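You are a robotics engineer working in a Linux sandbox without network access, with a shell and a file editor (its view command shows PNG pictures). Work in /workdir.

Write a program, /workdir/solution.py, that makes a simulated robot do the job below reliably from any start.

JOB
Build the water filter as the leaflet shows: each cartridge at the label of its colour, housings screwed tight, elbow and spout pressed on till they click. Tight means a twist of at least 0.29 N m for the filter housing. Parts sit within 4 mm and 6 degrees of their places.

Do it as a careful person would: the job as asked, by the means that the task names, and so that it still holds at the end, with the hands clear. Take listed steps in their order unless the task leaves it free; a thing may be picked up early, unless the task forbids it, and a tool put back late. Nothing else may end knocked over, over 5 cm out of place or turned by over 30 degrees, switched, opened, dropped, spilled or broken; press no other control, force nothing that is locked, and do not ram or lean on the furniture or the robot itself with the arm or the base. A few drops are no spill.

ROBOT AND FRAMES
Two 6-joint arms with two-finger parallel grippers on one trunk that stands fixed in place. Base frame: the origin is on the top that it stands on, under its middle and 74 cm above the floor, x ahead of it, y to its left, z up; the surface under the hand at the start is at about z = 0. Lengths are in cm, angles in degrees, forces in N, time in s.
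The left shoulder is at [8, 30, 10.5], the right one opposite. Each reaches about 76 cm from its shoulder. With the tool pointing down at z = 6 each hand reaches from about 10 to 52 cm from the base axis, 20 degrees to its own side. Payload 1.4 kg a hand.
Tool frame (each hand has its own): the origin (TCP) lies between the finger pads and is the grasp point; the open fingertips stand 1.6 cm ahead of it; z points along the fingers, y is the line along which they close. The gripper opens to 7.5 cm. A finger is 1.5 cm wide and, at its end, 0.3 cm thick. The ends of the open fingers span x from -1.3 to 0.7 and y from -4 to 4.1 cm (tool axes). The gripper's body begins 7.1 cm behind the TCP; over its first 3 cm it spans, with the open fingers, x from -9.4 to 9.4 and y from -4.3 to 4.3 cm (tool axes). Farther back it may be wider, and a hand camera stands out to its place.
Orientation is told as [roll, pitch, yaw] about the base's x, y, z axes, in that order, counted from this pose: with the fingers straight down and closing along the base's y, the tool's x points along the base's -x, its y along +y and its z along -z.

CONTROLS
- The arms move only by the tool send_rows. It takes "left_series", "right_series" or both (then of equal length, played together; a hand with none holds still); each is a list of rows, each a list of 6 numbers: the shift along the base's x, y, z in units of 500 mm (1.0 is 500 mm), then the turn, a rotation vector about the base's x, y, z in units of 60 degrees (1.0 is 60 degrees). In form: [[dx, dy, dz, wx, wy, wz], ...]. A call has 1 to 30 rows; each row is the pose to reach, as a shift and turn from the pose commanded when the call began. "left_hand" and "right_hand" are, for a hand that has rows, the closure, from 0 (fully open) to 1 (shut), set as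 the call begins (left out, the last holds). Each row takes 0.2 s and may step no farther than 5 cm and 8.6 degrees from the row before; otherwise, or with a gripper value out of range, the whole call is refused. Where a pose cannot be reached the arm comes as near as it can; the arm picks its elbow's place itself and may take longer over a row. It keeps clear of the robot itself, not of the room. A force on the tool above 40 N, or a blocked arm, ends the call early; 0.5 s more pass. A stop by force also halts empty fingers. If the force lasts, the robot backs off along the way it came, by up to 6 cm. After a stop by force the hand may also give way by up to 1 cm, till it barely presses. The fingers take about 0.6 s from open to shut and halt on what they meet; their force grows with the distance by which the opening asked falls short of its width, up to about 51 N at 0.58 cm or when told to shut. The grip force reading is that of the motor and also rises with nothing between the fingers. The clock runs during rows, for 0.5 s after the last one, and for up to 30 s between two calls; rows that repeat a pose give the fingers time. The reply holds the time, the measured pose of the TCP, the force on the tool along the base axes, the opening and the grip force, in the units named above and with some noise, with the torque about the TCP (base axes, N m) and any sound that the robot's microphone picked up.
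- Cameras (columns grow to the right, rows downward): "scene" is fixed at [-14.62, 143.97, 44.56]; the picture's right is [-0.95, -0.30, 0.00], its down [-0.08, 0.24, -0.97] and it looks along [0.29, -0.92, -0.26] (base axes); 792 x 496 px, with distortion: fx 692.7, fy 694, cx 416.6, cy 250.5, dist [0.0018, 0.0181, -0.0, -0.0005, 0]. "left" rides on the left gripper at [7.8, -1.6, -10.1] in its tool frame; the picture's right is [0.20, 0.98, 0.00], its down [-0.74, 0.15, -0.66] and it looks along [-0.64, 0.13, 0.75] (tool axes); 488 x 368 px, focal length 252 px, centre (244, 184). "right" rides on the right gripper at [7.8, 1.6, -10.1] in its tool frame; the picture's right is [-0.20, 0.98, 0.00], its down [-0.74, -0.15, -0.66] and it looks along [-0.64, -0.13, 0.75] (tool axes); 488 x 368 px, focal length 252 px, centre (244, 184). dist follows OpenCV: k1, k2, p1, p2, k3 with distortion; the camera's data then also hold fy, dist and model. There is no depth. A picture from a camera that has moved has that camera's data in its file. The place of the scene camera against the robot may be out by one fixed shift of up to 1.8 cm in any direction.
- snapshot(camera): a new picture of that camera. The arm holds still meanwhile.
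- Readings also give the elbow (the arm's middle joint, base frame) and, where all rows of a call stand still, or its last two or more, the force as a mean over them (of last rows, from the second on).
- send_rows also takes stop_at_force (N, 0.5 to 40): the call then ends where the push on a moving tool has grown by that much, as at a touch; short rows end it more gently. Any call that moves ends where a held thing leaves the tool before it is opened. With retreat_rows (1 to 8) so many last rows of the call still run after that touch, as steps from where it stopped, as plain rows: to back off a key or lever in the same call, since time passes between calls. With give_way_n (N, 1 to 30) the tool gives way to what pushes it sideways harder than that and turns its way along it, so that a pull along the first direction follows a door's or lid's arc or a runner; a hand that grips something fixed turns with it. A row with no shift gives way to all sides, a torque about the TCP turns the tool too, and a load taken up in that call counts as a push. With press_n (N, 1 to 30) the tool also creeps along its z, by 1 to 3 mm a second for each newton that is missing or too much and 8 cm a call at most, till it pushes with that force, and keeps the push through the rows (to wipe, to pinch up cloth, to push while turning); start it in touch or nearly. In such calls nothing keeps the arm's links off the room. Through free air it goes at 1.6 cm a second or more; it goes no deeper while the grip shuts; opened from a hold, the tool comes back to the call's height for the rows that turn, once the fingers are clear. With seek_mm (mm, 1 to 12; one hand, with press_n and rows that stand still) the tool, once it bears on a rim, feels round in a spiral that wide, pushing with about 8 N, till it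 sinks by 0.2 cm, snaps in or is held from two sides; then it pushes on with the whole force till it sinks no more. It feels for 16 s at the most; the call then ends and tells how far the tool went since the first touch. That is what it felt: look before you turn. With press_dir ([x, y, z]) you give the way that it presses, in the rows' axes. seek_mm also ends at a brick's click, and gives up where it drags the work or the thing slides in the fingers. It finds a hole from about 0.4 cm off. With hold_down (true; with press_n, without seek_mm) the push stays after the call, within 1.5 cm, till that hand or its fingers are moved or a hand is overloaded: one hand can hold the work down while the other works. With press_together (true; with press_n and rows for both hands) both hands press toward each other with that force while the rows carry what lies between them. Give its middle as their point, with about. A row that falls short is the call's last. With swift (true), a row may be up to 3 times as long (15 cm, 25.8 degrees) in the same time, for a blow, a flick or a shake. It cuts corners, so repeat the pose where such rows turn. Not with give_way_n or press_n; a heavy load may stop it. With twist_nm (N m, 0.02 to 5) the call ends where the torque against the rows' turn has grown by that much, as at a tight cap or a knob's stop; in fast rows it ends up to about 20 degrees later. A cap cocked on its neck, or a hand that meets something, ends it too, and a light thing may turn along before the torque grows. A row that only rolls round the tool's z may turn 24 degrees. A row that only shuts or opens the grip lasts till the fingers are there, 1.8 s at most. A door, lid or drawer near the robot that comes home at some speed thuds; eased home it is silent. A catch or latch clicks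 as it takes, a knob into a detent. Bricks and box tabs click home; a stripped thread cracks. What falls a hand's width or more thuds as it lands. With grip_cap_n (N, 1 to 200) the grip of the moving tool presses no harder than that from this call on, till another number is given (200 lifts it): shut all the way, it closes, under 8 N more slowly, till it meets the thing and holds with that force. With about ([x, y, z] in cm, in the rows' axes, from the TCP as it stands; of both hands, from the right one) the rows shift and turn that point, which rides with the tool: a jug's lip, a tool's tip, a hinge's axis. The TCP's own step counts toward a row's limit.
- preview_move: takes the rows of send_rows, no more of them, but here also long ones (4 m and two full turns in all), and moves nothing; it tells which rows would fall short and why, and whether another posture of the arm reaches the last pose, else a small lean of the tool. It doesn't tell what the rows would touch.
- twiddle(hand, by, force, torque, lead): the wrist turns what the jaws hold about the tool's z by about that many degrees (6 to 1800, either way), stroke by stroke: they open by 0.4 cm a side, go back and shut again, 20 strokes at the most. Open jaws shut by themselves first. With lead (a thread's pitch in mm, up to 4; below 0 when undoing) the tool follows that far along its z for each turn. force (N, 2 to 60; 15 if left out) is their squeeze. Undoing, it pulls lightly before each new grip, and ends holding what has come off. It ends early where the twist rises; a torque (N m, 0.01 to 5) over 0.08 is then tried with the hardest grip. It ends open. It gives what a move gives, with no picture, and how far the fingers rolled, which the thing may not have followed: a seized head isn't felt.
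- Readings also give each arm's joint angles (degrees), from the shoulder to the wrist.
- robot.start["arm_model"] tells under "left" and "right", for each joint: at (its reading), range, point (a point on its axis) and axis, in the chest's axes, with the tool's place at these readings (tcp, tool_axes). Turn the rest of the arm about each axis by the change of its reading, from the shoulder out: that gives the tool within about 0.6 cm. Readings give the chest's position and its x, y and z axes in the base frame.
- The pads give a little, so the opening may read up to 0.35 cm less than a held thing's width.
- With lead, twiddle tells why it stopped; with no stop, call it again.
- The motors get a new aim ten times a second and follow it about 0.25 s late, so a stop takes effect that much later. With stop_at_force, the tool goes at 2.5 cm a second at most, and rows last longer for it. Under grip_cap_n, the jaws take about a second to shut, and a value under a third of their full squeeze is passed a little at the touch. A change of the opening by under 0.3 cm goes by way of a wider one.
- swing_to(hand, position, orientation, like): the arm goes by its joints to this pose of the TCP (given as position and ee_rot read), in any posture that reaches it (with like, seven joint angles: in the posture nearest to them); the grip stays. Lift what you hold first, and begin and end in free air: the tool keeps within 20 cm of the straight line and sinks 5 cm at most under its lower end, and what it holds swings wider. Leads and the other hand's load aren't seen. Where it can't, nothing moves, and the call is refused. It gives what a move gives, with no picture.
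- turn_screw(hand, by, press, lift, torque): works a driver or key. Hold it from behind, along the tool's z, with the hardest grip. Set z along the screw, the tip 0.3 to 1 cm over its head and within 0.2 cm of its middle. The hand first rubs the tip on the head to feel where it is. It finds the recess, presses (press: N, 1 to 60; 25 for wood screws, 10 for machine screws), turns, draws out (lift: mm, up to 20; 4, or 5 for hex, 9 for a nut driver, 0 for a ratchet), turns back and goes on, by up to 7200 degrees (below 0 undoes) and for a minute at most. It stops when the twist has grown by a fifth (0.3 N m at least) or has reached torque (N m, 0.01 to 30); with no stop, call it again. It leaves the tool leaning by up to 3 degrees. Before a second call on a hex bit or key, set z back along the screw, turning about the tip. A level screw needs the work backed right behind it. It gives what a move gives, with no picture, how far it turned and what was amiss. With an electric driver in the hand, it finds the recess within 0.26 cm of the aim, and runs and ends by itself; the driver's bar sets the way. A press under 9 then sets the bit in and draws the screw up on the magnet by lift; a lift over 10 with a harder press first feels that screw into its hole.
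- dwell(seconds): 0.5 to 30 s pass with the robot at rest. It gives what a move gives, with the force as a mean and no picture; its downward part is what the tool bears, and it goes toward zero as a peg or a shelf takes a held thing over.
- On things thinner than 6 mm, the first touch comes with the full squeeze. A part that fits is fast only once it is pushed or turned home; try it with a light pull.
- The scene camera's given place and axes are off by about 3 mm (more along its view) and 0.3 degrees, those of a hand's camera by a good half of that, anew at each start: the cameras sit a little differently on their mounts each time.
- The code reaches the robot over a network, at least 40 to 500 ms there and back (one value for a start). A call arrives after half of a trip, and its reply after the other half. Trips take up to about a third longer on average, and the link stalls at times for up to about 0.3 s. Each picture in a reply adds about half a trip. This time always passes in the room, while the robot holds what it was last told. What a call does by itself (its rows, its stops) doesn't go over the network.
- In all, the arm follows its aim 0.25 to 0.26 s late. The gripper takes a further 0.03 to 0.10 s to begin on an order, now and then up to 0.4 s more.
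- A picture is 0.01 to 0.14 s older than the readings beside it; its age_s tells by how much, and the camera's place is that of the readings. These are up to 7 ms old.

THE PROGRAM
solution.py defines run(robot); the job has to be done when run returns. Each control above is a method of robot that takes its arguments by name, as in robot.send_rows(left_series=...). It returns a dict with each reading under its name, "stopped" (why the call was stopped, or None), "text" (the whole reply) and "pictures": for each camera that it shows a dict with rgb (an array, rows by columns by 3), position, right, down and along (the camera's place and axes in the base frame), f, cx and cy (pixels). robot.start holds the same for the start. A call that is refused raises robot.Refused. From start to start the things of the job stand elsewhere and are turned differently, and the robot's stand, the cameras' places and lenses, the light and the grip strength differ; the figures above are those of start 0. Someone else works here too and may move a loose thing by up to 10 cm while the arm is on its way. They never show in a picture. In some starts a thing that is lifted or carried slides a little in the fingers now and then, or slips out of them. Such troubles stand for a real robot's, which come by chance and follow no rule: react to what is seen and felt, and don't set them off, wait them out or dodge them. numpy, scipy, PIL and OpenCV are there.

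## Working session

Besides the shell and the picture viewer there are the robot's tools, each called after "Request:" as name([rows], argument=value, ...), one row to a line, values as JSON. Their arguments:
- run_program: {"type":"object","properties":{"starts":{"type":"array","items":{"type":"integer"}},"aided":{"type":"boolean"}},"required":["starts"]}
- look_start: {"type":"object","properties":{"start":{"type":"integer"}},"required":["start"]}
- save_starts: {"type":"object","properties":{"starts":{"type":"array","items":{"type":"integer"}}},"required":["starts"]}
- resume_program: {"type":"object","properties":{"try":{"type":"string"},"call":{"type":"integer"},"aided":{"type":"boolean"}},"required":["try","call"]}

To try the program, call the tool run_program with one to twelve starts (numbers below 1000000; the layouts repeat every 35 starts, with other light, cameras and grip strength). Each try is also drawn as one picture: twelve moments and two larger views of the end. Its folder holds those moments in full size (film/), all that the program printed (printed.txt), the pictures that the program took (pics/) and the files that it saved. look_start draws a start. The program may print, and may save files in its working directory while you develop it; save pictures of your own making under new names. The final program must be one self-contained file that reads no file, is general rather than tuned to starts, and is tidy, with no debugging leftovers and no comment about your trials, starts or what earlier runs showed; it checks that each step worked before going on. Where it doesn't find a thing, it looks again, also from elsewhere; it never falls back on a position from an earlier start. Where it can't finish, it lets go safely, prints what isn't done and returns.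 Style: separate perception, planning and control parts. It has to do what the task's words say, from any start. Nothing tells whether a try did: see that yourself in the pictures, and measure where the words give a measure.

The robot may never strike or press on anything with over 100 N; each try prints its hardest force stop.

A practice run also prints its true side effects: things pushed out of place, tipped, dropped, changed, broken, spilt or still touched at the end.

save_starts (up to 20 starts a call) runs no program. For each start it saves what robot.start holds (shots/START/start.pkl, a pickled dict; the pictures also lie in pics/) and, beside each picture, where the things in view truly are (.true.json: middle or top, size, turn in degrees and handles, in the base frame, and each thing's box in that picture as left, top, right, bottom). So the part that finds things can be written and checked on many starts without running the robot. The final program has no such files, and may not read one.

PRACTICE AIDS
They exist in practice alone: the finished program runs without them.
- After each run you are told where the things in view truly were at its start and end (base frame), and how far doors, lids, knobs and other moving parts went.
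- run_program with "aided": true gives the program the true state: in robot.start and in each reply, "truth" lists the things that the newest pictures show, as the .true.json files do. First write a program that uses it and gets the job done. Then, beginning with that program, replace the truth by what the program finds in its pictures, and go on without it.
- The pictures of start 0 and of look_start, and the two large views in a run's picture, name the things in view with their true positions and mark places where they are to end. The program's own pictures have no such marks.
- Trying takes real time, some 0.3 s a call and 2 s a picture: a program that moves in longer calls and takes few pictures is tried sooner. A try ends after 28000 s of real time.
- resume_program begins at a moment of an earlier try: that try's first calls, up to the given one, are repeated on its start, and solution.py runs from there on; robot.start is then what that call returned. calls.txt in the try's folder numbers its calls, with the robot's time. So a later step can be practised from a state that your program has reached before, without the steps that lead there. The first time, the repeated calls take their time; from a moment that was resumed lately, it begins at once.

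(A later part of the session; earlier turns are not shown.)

```bash
cd /workdir && cat src/b_arm.py src/d_parts.py && cat hook.py tp
```

```text
from a_geometry import *
# ======================================================================================
# The robot's body
# ======================================================================================

SIDES = {"left": 1.0, "right": -1.0}
DOWN = np.diag([-1.0, 1.0, -1.0, 1.0])  # the tool with its fingers straight down
FULL_OPENING = 7.5

# Sections of a finger in the tool frame: z, least x, greatest x, thickness.
FINGER = ((1.6, -0.6, 0.7, 0.2), (-1.4, -2.6, 0.75, 0.65), (-5.2, -5.3, 0.8, 2.3), (-7.0, -9.4, 0.8, 2.3))
# A finger's outline as its camera sees it, with y counted from its pad: down the inner edge and up the outer one.
FINGER_OUTLINE = np.array([[-4.43, 0, -4.5], [-3.54, 0, -2.5], [-1.59, 0, 0.3], [-0.5, 0, 1.48], [0.56, 0, 1.48],
                           [0.56, 0.24, 1.48], [0.75, 0.31, 0.3], [0.75, 0.5, -0.8], [0.75, 0.68, -1.6],
                           [0.75, 2.11, -5.0]])


def camera_mount(side):
    """The pose of a hand's camera in its tool frame."""
    s = SIDES[side]
    right, along = np.array([0.2032 * s, 0.9791, 0.0]), np.array([-0.6425, 0.1333 * s, 0.7546])
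    return frame(right, np.cross(along, right), along, [7.77, -1.6 * s, -10.13])


def gripper_pieces(side, opening, ways=(-1, 1)):
    """The gripper, with its fingers on these sides of y, as convex clouds of points in the tool frame."""
    half, s = opening / 2, SIDES[side]
    pieces = [grid((-9.0, 0.2), (-4.3, 4.3), (-7.0, -9.0)),
              grid((-1.0, 0.7), (s * (half - 3.6), s * half), (-6.4, -7.1))]
    for way in ways:
        sections = [grid((low, high), (way * half, way * (half + thick)), [z]) for z, low, high, thick in FINGER]
        pieces += [np.vstack(pair) for pair in itertools.pairwise(sections)]
    return pieces


def gripper_balls(opening):
    """The gripper as balls (x, y, z, radius) in the tool frame, with a margin that grows away from the tips."""
    balls = [(x, y, -7.6, 1.9) for x, y in grid(np.linspace(-8.2, -0.4, 5), np.linspace(-3.1, 3.1, 4))]
    for z in (1.35, 0.8, 0.0, -1.0, -2.2, -3.5, -5.0, -6.4):
        low, high, thick = (np.interp(-z, -np.array(FINGER)[:, 0], column) for column in np.array(FINGER).T[1:])
        across = np.linspace(low + thick / 2 + 0.1, high - thick / 2 - 0.1, 3 if z > -2 else 4)
        balls += [(x, way * (opening + thick) / 2, z, thick / 2 + 0.2 - 0.06 * z) for x, way in grid(across, (-1, 1))]
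    return np.array(balls)


class Arm:
    """An arm's state and kinematics as its motors tell them, and the errors by which it truly lies elsewhere."""

    AXES = (Z, Y, Y, Y, -X, Z)
    LINKS = np.array([[2, 0, 0], [0, 0, 26.4], [-6, 0, 24.5], [0, 0, 7.4], [0, 0, 0], [4.4, 0, 16.63]])
    LOW = np.array([-143.0, -86.0, 27.0, -86.0, -86.0, -116.0])
    HIGH = np.array([143.0, 116.0, 170.0, 86.0, 86.0, 116.0])
    # Shift and tilt of the stand, offsets of the joints, their sag per N m, shift and turn of the hand.
    ERROR_SPREAD = np.array([1, 1, 0.7, 0.5, 0.5, 0.01, 1, 1, 1, 3, 3, 3, 0.1, 0.15, 0.4, 0.2, 0.2, 0.4, 0.3, 0.3, 0.3])

    def __init__(self, side, base):
        self.side = side
        self.base = np.asarray(base, float)
        self.mount = camera_mount(side)
        self.errors = np.zeros(len(self.ERROR_SPREAD))
        self.joints = self.home = np.zeros(6)
        self.opening = FULL_OPENING
        self.camera = camera = [8.4, -1.7 * SIDES[side], -10.9]
        # Upper arm, elbow, forearm, wrist, gripper motor, camera and its stalk: link, two ends, radius.
        self.limbs = ((1, [0, 0, -19], [0, 0, -5], 4.6), (2, [6, 0, -24.5], [1.5, 0, -21.5], 6.0),
                      (2, [0, 0, -17], [0, 0, 0], 4.2), (3, [-3.5, 0, -7.4], [-6, 0, 0], 4.2),
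                      (5, [-4.4, 0, -10], [-4.4, 0, -17], 3.7), (5, camera, np.add(camera, [0.3, 0, -0.3]), 2.3),
                      (5, [-1.5, 0, -12.5], camera, 1.3))

    @property
    def pose(self):
        return self.tool(self.joints)

    def chain(self, joints):
        """The frames at the ends of the six links, counted from the arm's base; the last is the tool's."""
        frames = [np.eye(4)]
        for axis, link, angle in zip(self.AXES, self.LINKS, np.moveaxis(joints, -1, 0)):
            frames.append(frames[-1] @ turn(axis, angle) @ shift(link))
        return frames[1:]

    def solve(self, pose):
        """The joint angles of a tool pose counted from the arm's base; out of reach, the arm is straight."""
        wrist = carry(pose, [-self.LINKS[5]])[..., 0, :]
        yaw = heading(wrist)
        hand = turn(Z, -yaw) @ pose
        pitch = np.arctan2(hand[..., 0, 2], hand[..., 2, 2]) % (2 * np.pi)
        lean, roll = np.arcsin(np.clip(hand[..., 1, 2], -1, 1)), np.arctan2(hand[..., 1, 0], hand[..., 1, 1])
        out = norm(wrist[..., :2]) - self.LINKS[0, 0] - self.LINKS[3, 2] * np.sin(pitch)
        up = wrist[..., 2] - self.LINKS[3, 2] * np.cos(pitch)
        upper, fore = norm(self.LINKS[1:3])
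        cosine = (out ** 2 + up ** 2 - upper ** 2 - fore ** 2) / (2 * upper * fore)
        bend = np.arccos(np.clip(cosine, -1, 1))
        shoulder = np.arctan2(out, up) - np.arctan2(fore * np.sin(bend), upper + fore * np.cos(bend))
        elbow = bend - np.arctan2(self.LINKS[2, 0], self.LINKS[2, 2])
        return np.stack([yaw, *np.degrees([shoulder, elbow, pitch - shoulder - elbow, lean, roll])], -1)

    def read_pose(self, joints):
        """The tool's pose as the motors tell it."""
        return shift(self.base) @ self.chain(joints)[-1]

    def read_joints(self, pose):
        return self.solve(shift(-self.base) @ pose)

    @staticmethod
    def joint_errors(joints, errors):
        pitches = np.radians(np.cumsum(joints[..., 1:4], -1) - [0, 14, 0])
        moments = np.sin(pitches) * [7.5, 4.5, 1.3]
        sag = np.cumsum(moments[..., ::-1], -1)[..., ::-1] * errors[..., 12:15]
        return errors[..., 6:12] + sag @ np.eye(6)[1:4]

    def frames(self, joints, errors=None):
        """Where the links truly are at these readings."""
        errors = self.errors if errors is None else errors
        stand = shift(self.base) @ nudge(errors[..., :6])
        frames = [stand @ link for link in self.chain(joints + self.joint_errors(joints, errors))]
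        return frames[:-1] + [frames[-1] @ nudge(errors[..., 15:])]

    def tool(self, joints, errors=None):
        """Where the tool truly is at these readings."""
        return self.frames(joints, errors)[-1]

    def reach(self, pose):
        """The readings at which the tool truly has this pose."""
        stand = shift(self.base) @ nudge(self.errors[:6])
        true = self.solve(inverse(stand) @ pose @ inverse(nudge(self.errors[15:])))
        joints = true
        for _ in range(3):
            joints = true - self.joint_errors(joints, self.errors)
        return joints

    def limits(self, joints):
        """The least and greatest readings near a posture; the joints' true angles have to be in range, too."""
        ahead = self.read_joints(self.tool(joints)) - joints
        return self.LOW + np.maximum(0, -ahead - 1.5), self.HIGH - np.maximum(0, ahead - 1.5)

    def within(self, joints, beyond=0.0):
        """The posture with each joint brought into its range, or to so far beyond it."""
        low, high = self.limits(joints)
        return np.clip(joints, low - beyond, high + beyond)

    def slack(self, joints):
        """How far the joints are from their nearest limit, and the wrist from the shoulder's upright axis."""
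        low, high = self.limits(joints)
        pitches = np.radians(np.cumsum(joints[..., 1:4], -1))
        out = self.LINKS[0, 0] + np.sin(pitches) @ self.LINKS[1:4, 2] + np.cos(pitches) @ self.LINKS[1:4, 0]
        return np.minimum(np.minimum(joints - low, high - joints).min(-1), 3 * (out - 5.5))

    def balls(self, joints, hand, errors=None):
        """The centres and radii of balls that fill the arm from its elbow on, and of those of the hand (tool frame)."""
        frames = self.frames(joints, errors)
        rows = [(link, polyline([start, end], 0.8 * radius), radius) for link, start, end, radius in self.limbs[1:]]
        rows.append((5, hand[:, :3], hand[:, 3]))
        return (np.concatenate([carry(frames[link], centres) for link, centres, _ in rows], -2),
                np.concatenate([np.broadcast_to(radius, len(centres)) for _, centres, radius in rows]))

    def camera_gap(self, joints):
        """How far the hand's camera keeps from the upper arm, as the motors tell it."""
        frames = self.chain(joints)
        return post(5.8, -self.LINKS[1, 2], 0).distance(place_of(inverse(frames[1]) @ frames[5] @ shift(self.camera)))

    def solids(self, joints):
        """The arm without its gripper."""
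        frames = self.frames(joints)
        solids = []
        for link, start, end, radius in self.limbs:
            extra = 0.7 * radius * unit(np.subtract(end, start))
            solids.append(rod(start - extra, end + extra, radius).moved(frames[link]))
        return solids

    def gripper(self, before_load=False):
        """The gripper's pieces, or only those that can come between its camera and what it holds."""
        ways = [way for way in (-1, 1) if not before_load or way * self.mount[1, 3] > self.opening / 2 - 0.1]
        return [carry(self.pose, piece) for piece in gripper_pieces(self.side, self.opening, ways)]


def stand_solids(arms):
    """What never moves of the robot: the camera mast and the arms' feet."""
    solids = [post(5.3, 0, 4), post(4.5, 0, 10), rod([0, 0, 8], [-16.5, 0, 56], 2.8)]
    for arm in arms:
        foot = shift(arm.base * [1, 1, 0])
        solids += [block([-3.7, -10, 0], [3.7, 10, 0.3]).moved(foot), post(4.6, 0, 8).moved(foot),
                   post(5.6, 7, 15).moved(foot)]
    return solids


def guarded_solids(arm, arms):
    """The zones round the arms' feet into which the robot refuses to take an arm, going by its motors' readings."""
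    solids = []
    for each in arms:
        more = 0.1 if each is arm else 0.8
        plate = block([-3.8 - more, -10.5 - more, -5], [3.8 + more, 10.5 + more, 5.5 + more], 3.5 + more)
        solids += [solid.moved(shift(each.base * [1, 1, 0])) for solid in (plate, post(5.8 + more, 0, 12.3 + more))]
    return solids
from c2_atlas import *
# ======================================================================================
# The things of the job. A part's frame lies in the middle of its foot, with z up its axis.
# ======================================================================================


@dataclass(eq=False)
class Kind:
    name: str
    radius: float
    height: float
    contours: list
    solids: list
    round: bool = True
    may_lie: bool = False
    clarity: float = 1.0  # the share of its contours that shows at best
    squeezed: float = 1.0  # the least share of its width that it keeps between the fingers

    def held_contours(self, opening):
        """Between the fingers a soft part is squeezed, and a white one lies in their shade."""
        if not self.round:
            return [replace(contour, contrast=None) for contour in self.contours]
        share = np.clip((opening + 0.12) / (2 * self.radius), self.squeezed, 1)
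        return self.contours if share == 1 else [Squeezed(c, share, c.contrast) for c in self.contours]


BOARD_TOP, REST_TOP = 0.7, 1.42
SEAL_RESTS, WASHER_RESTS = grid((-10.0, -0.5, 9.0), [23.5]), grid([9.5], (-7.5, 0.0, 7.5))
BOSSES, BOSS_TOP, SPIGOT_TOP = (-8.4, 0.0, 8.4), 1.72, 3.65
INLET, OUTLET, PORT_TOP, STEM_TOP = -14.3, 14.3, 0.22, 1.9
MANIFOLD_DEPTH = 3.2
LABELS = [grid((x - 3.37, x + 3.37), (-4.68, -3.32), [0.02]) for x in BOSSES]


def board_kind():
    """The drying board with its rests for seals and washers; its frame lies on the table under its middle."""
    corners = rounded_rectangle(15.5, 41.0, 2.0, BOARD_TOP)
    order = cv2.convexHull(corners[:, :2].astype(np.float32), returnPoints=False)[:, 0]
    solids = [block([-15.5, -41, -100], [15.5, 41, BOARD_TOP], 2.0)]
    for rests, half in ((SEAL_RESTS, 3.4), (WASHER_RESTS, 1.8)):
        solids += [block([x - half, y - 0.6, -2], [x + half, y + 0.6, REST_TOP]) for x, y in rests]
    border = Border(polyline(corners[np.append(order, order[0])], 0.7), BLUER, 0.3)
    return Kind("board", 41.0, BOARD_TOP, [border], solids, round=False)


def easel_kind():
    """The leaflet on its stand; its frame lies in the middle of the card's lower edge."""
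    lean = turn(Y, 29)
    card = Silhouette(carry(lean, grid([0], np.linspace(-21, 21, 15), np.linspace(0.2, 30, 11))), LIGHTER)
    solids = [block([-0.7, -21.5, 0], [2, 21.5, 31]).moved(lean), block([4, -21.5, 0], [20, 21.5, 6])]
    return Kind("easel", 21.0, 27.0, [card], solids, round=False)


def manifold_kind():
    """Its frame lies in the middle of its top face; x runs from IN to OUT, and the labels lie toward -y."""
    body = []
    for inset, z in ((0.27, 0), (0.08, -0.08), (0, -0.27), (0, -2.8)):
        body += [rounded_rectangle(16.5 - inset, 5.2 - inset, 1.8 - inset, z),
                 grid(np.linspace(-14, 14, 15), (inset - 5.2, 5.2 - inset), [z])]
    bosses = [lathe([(2.38, 0), (2.38, 1.57), (2.23, BOSS_TOP)], (x, 0)) for x in BOSSES]
    pegs = [lathe([(0.535, BOSS_TOP), (0.535, 3.41), (0.33, 3.62)], (x, 0)) for x in BOSSES]
    pegs += [lathe([(0.455, PORT_TOP), (0.455, 1.74), (0.335, 1.89)], (x, 0)) for x in (INLET, OUTLET)]
    ports = [lathe([(1.2, 0), (1.2, PORT_TOP)], (x, 0)) for x in (INLET, OUTLET)]
    upright = tuple(bosses + pegs)
    contours = [Silhouette(np.vstack(body), LIGHTER, 0.5, upright)]
    contours += [Silhouette(c, DARKER, 1.0, tuple(u for u in upright if u is not c)) for c in bosses + ports]
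    contours += [Silhouette(c, contrast, 1.0, upright) for c, contrast in zip(LABELS, (YELLOWER, DARKER, YELLOWER))]
    contours += [Silhouette(c, None, 0.4) for c in pegs]
    solids = [block([-16.5, -5.2, -MANIFOLD_DEPTH], [16.5, 5.2, 0], 1.8)]
    solids += [post(2.38, 0, BOSS_TOP, x) for x in BOSSES] + [post(0.54, 0, SPIGOT_TOP, x) for x in BOSSES]
    solids += [post(0.46, 0, STEM_TOP, x) for x in (INLET, OUTLET)]
    return Kind("manifold", 17.0, SPIGOT_TOP, contours, solids, round=False)


def seal_kind():
    ring = circle(2.7, 0.25, count=10)
    return Kind("seal", 2.9, 0.5, [Tube(circle(2.645, 0.25), 0.26, DARKER)],
                [rod(a, b, 0.3) for a, b in zip(ring, np.roll(ring, 1, 0))], squeezed=0.5)


def washer_kind():
    contours = [Silhouette(lathe([(1.26, 0), (1.39, 0.13), (1.39, 0.33), (1.26, 0.46)]), REDDER),
                Rim(0.62, 0.43, (-1, 0), (1, 0), REDDER, 0.3)]
    return Kind("washer", 1.4, 0.45, contours, [post(1.4, 0, 0.45)])


def cartridge_kind(colour, contrast):
    contours = [Silhouette(lathe([(1.84, 0), (1.9, 0.06), (1.9, 7.94), (1.84, 8)]))]
    for end, out in ((0.0, -1), (8.0, 1)):
        contours += [Rim(1.9, end - 0.74 * out, (0, out), (1, 0), contrast),
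                     Rim(1.84, end, (1, 0), (0, out), contrast, 0.5), Rim(0.64, end, (1, 0), (0, out), DARKER, 0.3)]
    return Kind(f"{colour} cartridge", 1.9, 8.0, contours, [post(1.9, 0, 8)], may_lie=True)


def cap_kind():
    return Kind("cap", 2.3, 1.8, [Silhouette(lathe([(2.275, 0.04), (2.275, 1.24), (1.85, 1.72)]), GREENER)],
                [post(2.3, 0, 1.8)])


def housing_kind():
    """It is clear, so its blue foot and ribs show from inside as well."""
    ribs, outside, inside = (lathe([(2.85, 8.8), (2.85, 10.7)]),), 0.5 * BLUER + 0.15 * DARKER, 0.7 * (BLUER + DARKER)
    contours = [Tube(polyline([1.6 * Z, 8.6 * Z], 0.35), 2.85, None, 0.5),
                Rim(2.78, 0.08, (1, -1), (1, 0), outside), Rim(2.78, 1.32, (0, 1), (1, 0), outside),
                Rim(2.78, 8.74, (0, -1), (1, 0), outside), Rim(2.78, 10.62, (0, 1), (1, 0), outside),
                Rim(2.77, -0.1, (-1, -1), (-1, 0), inside, 0.4, ribs),
                Rim(2.77, 1.38, (1, 1), (-1, 0), inside, 0.5, ribs), Rim(2.76, 10.61, (1, 1), (-1, 0.3), inside, 0.4)]
    return Kind("housing", 2.85, 11.4, contours, [post(2.85, 0, 11.4)], may_lie=True, clarity=0.75)


def elbow_kind():
    """Its side port points along -x."""
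    sideways = shift([0, 0, 2.35]) @ turn(Y, -90)
    flange, body = lathe([(1.17, 0), (1.17, 0.5)]), lathe([(0.96, 0.5), (0.96, 3.0), (0.6, 3.38)])
    port = carry(sideways, lathe([(0.77, 0.5), (0.77, 2.05)]))
    collet = carry(sideways, lathe([(0.61, 2.05), (0.61, 2.31)]))
    contours = [Rim(1.17, 0.5, (1, -1), (0.2, 1), LIGHTER, 0.5, (body, port, collet)),
                Rim(1.14, 0.05, (1, -1), (1, 0), None, 0.4, (port, collet)),
                Silhouette(body, LIGHTER, 1.0, (flange, port, collet)),
                Silhouette(port, LIGHTER, 1.0, (flange, body, collet)),
                Placed(Rim(0.61, 2.31, (1, 0), (-1, 0.4)), sideways, BLUER, 0.4),
                Placed(Rim(0.63, 2.05, (1, -1), (1, 0.4)), sideways, BLUER, 0.25),
                Placed(Rim(0.61, 2.31, (0, 1), (0.5, -1)), sideways, BLUER, 0.2, (body, port))]
    return Kind("elbow", 1.2, 3.4, contours, [post(1.15, 0, 3.4), rod([0, 0, 2.35], [-2.3, 0, 2.35], 0.8)], round=False)


def spout_kind():
    """Its neck bends toward -y."""
    neck = np.insert([(0, 4.2), (0, 9.45), (-0.43, 10.82), (-1.42, 11.84), (-2.8, 12.14), (-4.27, 12.0),
                      (-5.44, 10.97), (-5.62, 9.45), (-5.8, 8.3)], 0, 0, 1)
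    flange, hub = lathe([(1.91, 0), (1.91, 0.08), (1.25, 0.9)]), lathe([(1.25, 0.9), (1.25, 2.75), (0.62, 3.62)])
    contours = [Tube(polyline(neck, 0.4), 0.36), Silhouette(flange, LIGHTER, 1.0, (hub,)),
                Silhouette(hub, None, 0.5, (flange, lathe([(0.4, 3), (0.4, 10)])))]
    bones = np.vstack([[0, 0, 3], neck[1::2], [0, -5.8, 7.7]])
    solids = [post(1.9, 0, 0.9), post(1.3, 0, 3.6)] + [rod(a, b, 0.7) for a, b in itertools.pairwise(bones)]
    return Kind("spout", 1.9, 12.7, contours, solids, round=False, clarity=0.9)


BOARD, EASEL, MANIFOLD, SEAL, WASHER = board_kind(), easel_kind(), manifold_kind(), seal_kind(), washer_kind()
CAP, HOUSING, ELBOW, SPOUT = cap_kind(), housing_kind(), elbow_kind(), spout_kind()
RINGS = (SEAL, WASHER)
CARTRIDGES = (cartridge_kind("cream", YELLOWER), cartridge_kind("black", DARKER), cartridge_kind("orange", YELLOWER))


THREAD_PITCH, TIGHT_FOOT = 0.25, 0.5


@dataclass(eq=False)
class Step:
    """A part's seat on the manifold, how far above it the part begins to slide on, and how far the step has got."""
    kind: Kind
    place: str
    seat: np.ndarray
    entry: float
    part: object = None
    clicked: bool = False
    tight: bool = False

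    @property
    def done(self):
        return self.part is not None and (self.tight or self.kind is not HOUSING)


def leaflet():
    """The stages of the leaflet in their order, each a list of steps that may be taken in any order."""
    def row(kinds, foot, top):
        return [Step(kind, f"station {i + 1}", shift([x, 0, foot]), top - foot)
                for i, (kind, x) in enumerate(zip(kinds, BOSSES))]

    return [row(3 * [SEAL], 0.0, BOSS_TOP), row(3 * [WASHER], 1.78, SPIGOT_TOP), row(CARTRIDGES, 2.26, SPIGOT_TOP),
            row(3 * [CAP], 9.5, 10.3), row(3 * [HOUSING], 1.15, 11.3),
            [Step(ELBOW, "IN", shift([INLET, 0, 0.3]), STEM_TOP - 0.3)],
            [Step(SPOUT, "OUT", shift([OUTLET, 0, 0.3]), STEM_TOP - 0.3)]]
import pickle, time, traceback, os, resource
T0 = time.time(); WALL = 75; MOST_SETBACKS = 9
np.set_printoptions(precision=2, suppress=True, linewidth=200)
LOG = open('log.txt', 'w')
def log(*a):
    print(*a, file=LOG, flush=True)

class Tap:
    def __init__(self, robot, n=0):
        self._r = robot; self.start = robot.start; self.Refused = robot.Refused; self.n = n
        self.truth = robot.start.get('truth', []); self.alltruth = list(self.truth)
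        self.f = open('replies.pkl', 'wb'); pickle.dump(('start', {}, robot.start), self.f)
    def __getattr__(self, name):
        def call(**k):
            self.n += 1
            if time.time() - T0 > 60 * WALL: log('WALL LIMIT'); raise KeyboardInterrupt
            try: r = getattr(self._r, name)(**k)
            except self.Refused as e:
                log(f'#{self.n} REFUSED', name, e); pickle.dump((name, k, str(e)), self.f); raise
            rr = dict(r)
            if r.get('pictures'):
                rr['pictures'] = {c: {**p, 'rgb': cv2.imencode('.png', p['rgb'], [cv2.IMWRITE_PNG_COMPRESSION, 1])[1]} for c, p in r['pictures'].items()}
                self.truth = r.get('truth', []); self.alltruth += self.truth
            pickle.dump((name, k, rr), self.f); self.f.flush()
            if name != 'snapshot':
                s = k.get('hand') or ('left' if 'left_series' in k else 'right')
                extra = [l for l in r['text'].split('\n') if not l.startswith(('time', 'left_', 'right_', 'chest', 'left joints', 'right joints'))]
                log(f"#{self.n} t{r['time']:.0f} {name[:4]} {s[0]} n{len(k.get(s+'_series',[]))}", {a: b for a, b in k.items() if 'series' not in a} or '',
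                    r[s+'_position'], 'F', r[s+'_ft_force'], 'T', r[s+'_ft_torque'], 'w', r[s+'_width'], r[s+'_gripper_force'], ' | '.join(extra))
            else: log(f'#{self.n} snap', k['camera'])
            return r
        return call

def true_of(truth, kind, near):
    T = [t for t in truth if KINDS.get(t['name']) is kind]
    return min(T, key=lambda t: norm(np.array(t['centre']) - near)) if T else None

OVER = []
def overlay(view, fit, tag, crop=90):
    im = cv2.resize(view.rgb.clip(0, 255).astype(np.uint8), None, fx=2, fy=2, interpolation=cv2.INTER_CUBIC) if not hasattr(view, 'im') else view.im
    if fit.traces:
        v, t = fit.traces[0]; ok = (np.abs(t.gaps(v, fit.pose)) < 1) & (t.strengths > .3)
        for u, o in zip(view.project(carry(fit.pose, t.points)), ok):
            cv2.circle(im, (int(round(u[0] * 2 + .5)), int(round(u[1] * 2 + .5))), 1, (0, 255, 0) if o else (255, 0, 255), -1)
    view.im = im
    os.makedirs('ov', exist_ok=True)
    cv2.imwrite(f'ov/{TAP.n:04d}.jpg', im[::-1, ::-1, ::-1])

_refit = refit
def refit(world, view, thing, pose, *a, **k):
    fit = _refit(world, view, thing, pose, *a, **k)
    mid = place_of(fit.pose @ shift([-.59 * (thing.kind is ELBOW), -2.05 * (thing.kind is SPOUT), .2 if thing.kind is MANIFOLD else thing.kind.height / 2]))
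    t = true_of(TAP.truth, thing.kind, mid)
    log(f'   fit {thing.kind.name} sup {fit.support:.2f} n {fit.count:.0f} moved', place_of(fit.pose - pose), f'turn {norm(turn_of(fit.pose @ inverse(pose))):.1f} tilt {angle_between(axis_of(fit.pose), Z):.1f} at', mid,
        *(['err', mid - t['centre'], 'ttilt', t['tilt'], 'tyaw', t['yaw'], t.get('foot_top_z')] if t else []))
    overlay(view, fit, thing.kind.name)
    return fit

_sits = sits_in
def sits_in(world, pose, step):
    r = _sits(world, pose, step)
    log('   SITS', step.kind.name, r, step_of(inverse(world.manifold.pose @ step.seat) @ pose))
    return r
_print = print
def print(*a, **k):
    if 'file' not in k: _print('PRINT', *a, file=LOG, flush=True)
    else: _print(*a, **k)

KIND_LIST = [BOARD, EASEL, MANIFOLD, SEAL, WASHER, CAP, HOUSING, ELBOW, SPOUT, *CARTRIDGES]
class Pk(pickle.Pickler):
    def persistent_id(self, o):
        if isinstance(o, Kind): return ('k', o.name)
        if isinstance(o, Tap): return ('c', 'TAP')
        if isinstance(o, type) and globals().get(o.__name__) is o and o.__name__ not in ('Rotation', 'Counter'): return ('c', o.__name__)
class Un(pickle.Unpickler):
    def persistent_load(self, p):
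        return globals()[p[1]] if p[0] == 'c' else next(k for k in KIND_LIST if k.name == p[1])

class Dev(Builder):
    def advance(self, steps):
        log(f'=== ADVANCE {steps[0].kind.name} {len(steps)} call {TAP.n} cpu {time.process_time():.0f}')
        for v in self.parked_views: v.rgb = np.zeros(v.rgb.shape[:2] + (0,))
        Pk(open(f'state_{TAP.n}.pkl', 'wb')).dump(self)
        log(f'   mem {resource.getrusage(0).ru_maxrss // 1024} MB wall {(time.time() - T0) / 60:.0f}')
        if STOP and STOP(self, steps): raise KeyboardInterrupt
        Builder.advance(self, steps)
    def pick(self, m):
        log(f'MOVE {m.thing.kind.name} {m.arm.side} tilt {np.degrees(np.arctan2(-m.grasp.pose[2,0],-m.grasp.pose[2,2])):.0f} cost {m.cost:.1f}', m.thing.middle, '->', place_of(m.target), m.step and m.step.place)
        return Builder.pick(self, m)
    def slide_on(self, m, tool_at, aside):
        rel = lambda: step_of(inverse(self.world.manifold.pose @ m.step.seat) @ m.thing.pose)[:3]
        log('  rel before', rel(), aside); r = Builder.slide_on(self, m, tool_at, aside); log('  SLIDE', m.thing.kind.name, r, rel())
        return r
    def begin(self):
        if not self.world.board: Builder.begin(self)

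def true_stock(W, views):
    if not W.easel: W.easel = Thing(EASEL, W.board, shift([19, 0, 0]))
    for t in TAP.alltruth[::-1]:
        k = KINDS.get(t['name'])
        if k in W.missing():
            p = true_pose(t, place_of(W.board.pose))
            if all(norm(place_of(p - o.pose)) > 1.5 for o in W.things if o.kind is k):
                W.things.append(Thing(k, W.landmark(k, p))); log('  true', t)
                if k is MANIFOLD: W.manifold = W.things[-1]
    chart(W, views, [W.manifold] + W.loose()); W.uncharted = []; W.lost_at = None
    log('missing', [k.name for k in W.missing()])

STOP = None; STATE = None
def run(robot):
    global TAP
    TAP = Tap(robot, int(STATE.split('_')[-1][:-4]) if STATE else 0)
    B = Un(open(STATE, 'rb')).load() if STATE else Dev(TAP)
    if STATE: B.driver.read(robot.start)
    try:
        try: B.build()
        except Setback as e: print('Giving up', e)
        B.finish()
    except KeyboardInterrupt: pass
    except Exception:
        log(traceback.format_exc()); _print(traceback.format_exc()[-300:])
    log(f'END cpu {time.process_time():.0f}')
#!/bin/bash
export OMP_NUM_THREADS=1 OPENBLAS_NUM_THREADS=1; echo "$@" | tr ' ' '\n' | timeout 575 xargs -P2 -n2 python tplan.py 2>&1 | sort -n
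```

```bash
cd /workdir && cat tplan.py sub.py summ && cat src/a_geometry.py && cat src/f_detect.py
```

```text
from dev import *
import geo,time
exec(open('truthlib.py').read())
EY={}
def mkworld(s):
    rng=np.random.default_rng(s); s%=35
    W=World(mkarms()); x0,y0=geo.anchor(s); B=shift([x0-9.5,y0,0]); W.board=Thing(BOARD,Landmark(B,B,np.eye(6))); W.uncharted=[]; W.easel=Thing(EASEL,W.board,shift([18.5,EY.get(s,0),0]))
    T=[t for t in geo.truth(s) if t['name'] in KINDS and KINDS[t['name']] not in (ELBOW,SPOUT)]
    def add(t):
        k=KINDS[t['name']]; th=Thing(k,W.landmark(k,true_pose(t,B[:3,3])))
        if k in (ELBOW,SPOUT):
            P=np.vstack([x.cloud() for x in th.solids()])
            if min(x.distance(P).min() for x in W.fixtures()+[x for o in W.things for x in o.solids()])<1.5: return False
        W.things.append(th)
        if k is MANIFOLD: W.manifold=th
        return True
    for t in T: add(t)
    while not add(dict(name='inlet elbow',centre=[x0+rng.uniform(-4,5.5),y0+rng.uniform(10,17),2.4],yaw=rng.uniform(-180,180),tilt=0)): pass
    while not add(dict(name='swan-neck spout',centre=[x0+rng.uniform(-3,4),y0-rng.uniform(13,21),7.05],yaw=rng.uniform(-180,180),tilt=0)): pass
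    for a in W.arms: a.joints=PARKED.copy(); a.errors=rng.normal(0,Arm.ERROR_SPREAD*.6)
    return W
def nm(k): return k.name[:2] if k not in CARTRIDGES else 'C'+k.name[0]
def sim(s):
    W=mkworld(s); P=Planner(W); o=[]; t0=time.time()
    for stage in leaflet():
        for it in range(12):
            todo=[st for st in stage if not st.part]
            if not todo: break
            m=P.next_move(todo)
            if not m or it==11:
                st=todo[0]; L=W.loose(st.kind)
                if L:
                    th=L[0]; o.append(f"{nm(st.kind).upper()}!!"+('src' if np.isinf(P.at_source(th).costs).all() else '')+('dst' if np.isinf(P.at_seat(th,st).costs).all() else '')+('loop' if m else '')+f"{th.middle[:2].round()}y{heading(th.pose[:,0]):.0f}")
                else: th=Thing(st.kind,W.manifold,st.seat); W.things.append(th)
                th.host,th.seat=W.manifold,st.seat; st.part=th; continue
            th,a=m.thing,m.arm; tilt=np.degrees(np.arctan2(-m.grasp.pose[2,0],-m.grasp.pose[2,2]))
            if not m.step or m.cost>9: o.append(f"{nm(th.kind)}:{a.side[0]}{tilt:.0f}/{m.cost:.0f}"+('' if m.step else f">{m.target[0,3]:.0f},{m.target[1,3]:.0f}"+'L'*int(lying(m.target))))
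            try:
                for b in W.arms:
                    if b is not a: P.route(b,PARKED,7); b.joints=PARKED.copy()
                P.route(a,P.lead_in(a,m.source@m.grasp.pose,m.grasp),m.grasp.opening)
                a.joints=a.reach(shift(Z*2.5)@m.source@m.grasp.pose); th.host,th.seat=a,inverse(m.grasp.pose)
                P.route(a,a.reach(shift(Z*(m.step.entry+2 if m.step else 2.5))@m.target@m.grasp.pose),m.grasp.width)
            except Setback as e: o.append('NOROUTE'+nm(th.kind))
            a.joints=a.reach(m.target@m.grasp.pose@shift(-Z*m.grasp.standoff))
            if m.step:
                th.host,th.seat=W.manifold,m.step.seat; m.step.part=th
                if th.kind is HOUSING:
                    try:
                        a,g,a0,a1,_=P.strokes(th)
                        if a0-a1<120: o.append(f"[{a.side[0]}{angle_between(axis_of(g.pose),-Z):.0f} {a0-a1:.0f}]")
                    except Setback: o.append('[NONE!!]')
            else: th.rest_on(W.landmark(th.kind,m.target),m.target)
    print(s,f'{time.time()-t0:.0f}s',' '.join(o),flush=True)
if __name__=='__main__':
  for s in map(int,sys.argv[1:]): sim(s)
def sub(f,*pairs):
    s=open(f).read()
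    for a,b in zip(pairs[::2],pairs[1::2]):
        assert a in s,(f,a); s=s.replace(a,b)
    open(f,'w').write(s)
def cut(f,a,b,new):
    s=open(f).read(); i=s.index(a); j=s.index(b,i+1) if b else len(s)
    open(f,'w').write(s[:i]+new+s[j:])
#!/bin/bash
for d in runs/$1_start*; do echo "== $d $(grep -c snap $d/log.txt) pics; $(tail -1 $d/log.txt) $(grep 'mem' $d/log.txt | tail -1) | misses: $(grep 'SLIDE.*False' $d/log.txt | awk '{print $2}' | sort | uniq -c | tr -s ' \n' ' ')"; grep -n "PRINT\|WALL\|Error" $d/log.txt | cut -c1-150 | sed 's/PRINT //; s/Trying again: //' | awk -F: '{k=$0; sub(/^[0-9]+:/,"",k); if(k==p){printf ",%s",$1} else {printf "%s   %s @%s",(p?"\n":""),k,$1}; p=k} END{print ""}'; done
import copy
import itertools
from collections import Counter
from dataclasses import dataclass, field, replace
from functools import cached_property

import cv2
import numpy as np
from scipy.sparse.csgraph import dijkstra
from scipy.spatial.transform import Rotation

# ======================================================================================
# Geometry. Lengths are in cm and angles in degrees; a pose is a 4 x 4 matrix.
# ======================================================================================

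X, Y, Z = np.eye(3)


def norm(v):
    return np.linalg.norm(v, axis=-1)


def unit(v):
    return np.asarray(v) / np.maximum(norm(v), 1e-12)[..., None]


def wrap(angle):
    return (angle + 180.0) % 360.0 - 180.0


def heading(v):
    return np.degrees(np.arctan2(v[..., 1], v[..., 0]))


def angle_between(a, b):
    return np.degrees(np.arccos(np.clip(np.sum(unit(a) * unit(b), -1), -1.0, 1.0)))


def leading(flags):
    """How many of the flags hold before the first that doesn't."""
    return int(np.argmin(np.append(flags, False)))


def shift(v):
    """The pose(s) that shift by v."""
    v = np.asarray(v, float)
    pose = np.tile(np.eye(4), v.shape[:-1] + (1, 1))
    pose[..., :3, 3] = v
    return pose


def turn(axis, angle=1.0):
    """The pose(s) that turn by the rotation vector axis * angle."""
    vector = np.asarray(axis, float) * np.asarray(angle, float)[..., None]
    pose = np.tile(np.eye(4), vector.shape[:-1] + (1, 1))
    matrix = Rotation.from_rotvec(vector.reshape(-1, 3), degrees=True).as_matrix()
    pose[..., :3, :3] = matrix.reshape(vector.shape[:-1] + (3, 3))
    return pose


def frame(x_axis, y_axis, z_axis, origin):
    pose = np.eye(4)
    pose[:3, :3] = Rotation.from_matrix(np.column_stack([x_axis, y_axis, z_axis])).as_matrix()
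    pose[:3, 3] = origin
    return pose


def inverse(pose):
    return np.linalg.inv(pose)


def place_of(pose):
    return pose[..., :3, 3]


def axis_of(pose):
    return pose[..., :3, 2]


def lying(pose):
    return abs(pose[2, 2]) < 0.6


def turn_of(pose):
    return Rotation.from_matrix(pose[..., :3, :3]).as_rotvec(degrees=True)


def carry(pose, points):
    """Points (n x 3) moved by one pose, or by each of a stack of poses."""
    return np.asarray(points) @ np.swapaxes(pose[..., :3, :3], -1, -2) + pose[..., None, :3, 3]


def nudge(step):
    """The pose(s) of a step: three shifts and a rotation vector."""
    step = np.asarray(step, float)
    return shift(step[..., :3]) @ turn(step[..., 3:])


def step_of(pose):
    return np.concatenate([place_of(pose), turn_of(pose)], -1)


def about(point, pose):
    """The same motion, made about a point instead of the origin."""
    return shift(point) @ pose @ shift(-np.asarray(point))


def swing(a, b):
    """The shortest turn that takes direction a to direction b."""
    return turn(unit(np.cross(a, b)), angle_between(a, b))


def blend(start, goal, fractions):
    """Poses on the straight way between two poses."""
    fractions = np.asarray(fractions, float)
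    poses = turn(turn_of(goal @ inverse(start)), fractions) @ start
    poses[..., :3, 3] = place_of(start) + fractions[..., None] * (place_of(goal) - place_of(start))
    return poses


def circle(radius, height, centre=(0.0, 0.0), count=48):
    angles = np.arange(count) * 2 * np.pi / count
    return np.column_stack([centre[0] + radius * np.cos(angles), centre[1] + radius * np.sin(angles),
                            np.full(count, height)])


def lathe(profile, centre=(0.0, 0.0), count=48):
    """Points on the round body whose profile is a list of (radius, height)."""
    return np.vstack([circle(radius, height, centre, count) for radius, height in profile])


def grid(*ranges):
    return np.array(list(itertools.product(*ranges)), float)


def rounded_rectangle(half_x, half_y, radius, height):
    arc = circle(radius, height)
    return np.vstack([arc + [x * (half_x - radius), y * (half_y - radius), 0] for x, y in grid((-1, 1), (-1, 1))])


def polyline(knots, spacing):
    """Evenly spaced points along a chain of knots."""
    knots = np.asarray(knots, float)
    length = np.append(0, np.cumsum(norm(np.diff(knots, axis=0))))
    along = np.linspace(0, length[-1], int(np.ceil(length[-1] / spacing)) + 1)
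    return np.column_stack([np.interp(along, length, column) for column in knots.T])


@dataclass
class Solid:
    """A block whose upright edges are rounded, at most to a cylinder."""
    pose: np.ndarray
    half: np.ndarray
    radius: float = 0.0

    def moved(self, pose):
        return Solid(pose @ self.pose, self.half, self.radius)

    def distance(self, points):
        """The distance of points from the surface; below zero inside."""
        beyond = np.abs((points - place_of(self.pose)) @ self.pose[:3, :3]) - self.half
        flat = beyond[..., :2] + self.radius
        side, top = norm(np.maximum(flat, 0)) + np.minimum(flat.max(-1), 0) - self.radius, beyond[..., 2]
        return np.hypot(np.maximum(side, 0), np.maximum(top, 0)) + np.minimum(np.maximum(side, top), 0)

    def bounds(self):
        extent = np.abs(self.pose[:3, :3]) @ self.half
        return place_of(self.pose) - extent, place_of(self.pose) + extent

    def cloud(self):
        rim = rounded_rectangle(*self.half[:2], self.radius, self.half[2])[::4]
        return carry(self.pose, np.vstack([rim, -rim]))


def block(low, high, radius=0.0):
    return Solid(shift(np.add(low, high) / 2), np.subtract(high, low) / 2, radius)


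def rod(start, end, radius):
    way = np.subtract(end, start)
    return Solid(shift(np.add(start, end) / 2) @ swing(Z, way), np.array([radius, radius, norm(way) / 2]), radius)


def post(radius, low, high, x=0.0):
    return rod([x, 0, low], [x, 0, high], radius)


def ball_gaps(centres, radii, solids, far):
    """The distance of each ball from the nearest solid, up to 'far'."""
    points, sizes = centres.reshape(-1, 3), np.broadcast_to(radii, centres.shape[:-1]).ravel()
    low, high = (points.T - sizes - far).copy(), (points.T + sizes + far).copy()
    lowest, highest = low.min(1), high.max(1)
    gaps = np.full(len(points), far)
    for solid in solids:
        least, most = solid.bounds()
        if np.all((lowest < most) & (highest > least)):
            near = np.flatnonzero(((low < most[:, None]) & (high > least[:, None])).all(0))
            gaps[near] = np.minimum(gaps[near], solid.distance(points[near]) - sizes[near])
    return gaps.reshape(centres.shape[:-1])
from e_world import *
# ======================================================================================
# Perception 4: finding things
# ======================================================================================


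def find_board(view):
    """The drying board in a picture of the scene camera, by its border and the rings on its rests; or None."""
    rings = [Silhouette(circle(2.9, REST_TOP + 0.2, at), DARKER, 0.5) for at in SEAL_RESTS]
    rings += [Silhouette(circle(1.4, REST_TOP + 0.2, at), REDDER) for at in WASHER_RESTS]
    candidates = shift(grid(np.arange(20, 50, 0.6), np.arange(-45, 45, 0.6), [0]))
    merit = np.zeros(len(candidates))
    for y in (-30, 0, 30):
        near = np.abs(candidates[:, 1, 3] - y) <= 15
        merit[near] = sum(rank_poses(view, contours, shift([35, y, 0]), candidates[near], whole=True)
                          for contours in (BOARD.contours, rings))
    pose = candidates[merit.argmax()]
    fit = fit_body([view], BOARD.contours + rings, pose, tether(pose, [1, 1, 0.5, 0.1, 0.1, 0.2]))
    if fit.support < 0.2:
        return None
    pose = shift(place_of(fit.pose) * [1, 1, 0])
    return Thing(BOARD, Landmark(pose, pose, tether(pose, [1.5, 1.5, 0.02, 0.02, 0.02, 0.3])))


def calibrate_mount(view):
    """Find how a hand's camera sits on its mount from where it shows the open fingers."""
    arm = view.arm
    outline = polyline(FINGER_OUTLINE, 0.3) + Y * arm.opening / 2
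    fingers = [Border(carry(inverse(arm.mount), (outline * [1, way, 1])[::-way]), DARKER) for way in (-1, 1)]
    fit = fit_body([view], fingers, view.pose, tether(np.eye(4), [0.15, 0.15, 0.25, 0.17, 0.17, 0.17]),
                   reaches=(14, 10, 7, 4, 3, 2))
    if fit.support > 0.5:
        arm.mount = arm.mount @ inverse(fit.pose) @ view.pose


def calibrate_on_board(world, views):
    """Find the arms' errors from how the board's border lies in the hands' pictures."""
    board, atlas = world.board, world.atlas
    for arm in world.arms:
        own = [view for view in views if view.arm is arm]
        rng = np.random.default_rng(0)
        mean, spread = arm.errors, Arm.ERROR_SPREAD
        for blur in (9, 7, 5, 4, 3):
            trials = mean + spread * rng.standard_normal((500, len(mean)))
            merit = sum(rank_poses(view, BOARD.contours, board.pose, blur=blur, whole=True,
                                   candidates=view.pose @ inverse(arm.tool(view.joints, trials) @ arm.mount) @ board.pose)
                        for view in own)
            best = trials[np.argsort(-merit)[:25]]
            mean, spread = best.mean(0), best.std(0)
        arm.errors = mean
    earlier = list(atlas.sightings)
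    for reach in (10, 7, 5, 3):
        atlas.sightings = list(earlier)
        for view in views:
            view.refresh()
            fit = fit_body([view], BOARD.contours, board.pose, tether(board.pose, np.full(6, 0.1 * reach)),
                           reaches=(reach, 0.7 * reach))
            if fit.count > 5:
                atlas.note(board.host, view, fit)
        atlas.adjust((10, 4, 2))
    for view in views:
        view.refresh()


def colour_casts(world, views):
    """The hue in which each hand's camera shows the grey board."""
    samples = {arm: [] for arm in world.arms}
    for view in views:
        pixels = view.project(carry(world.board.pose, grid(range(-14, 15), range(-40, 41), [BOARD_TOP])))
        logs = np.log(pick(view.rgb, pixels[view.shows(pixels)]) + 10)
        samples[view.arm].append(logs - logs[:, 1:2])
    return {arm: np.median(np.vstack(own), 0) for arm, own in samples.items()}
```

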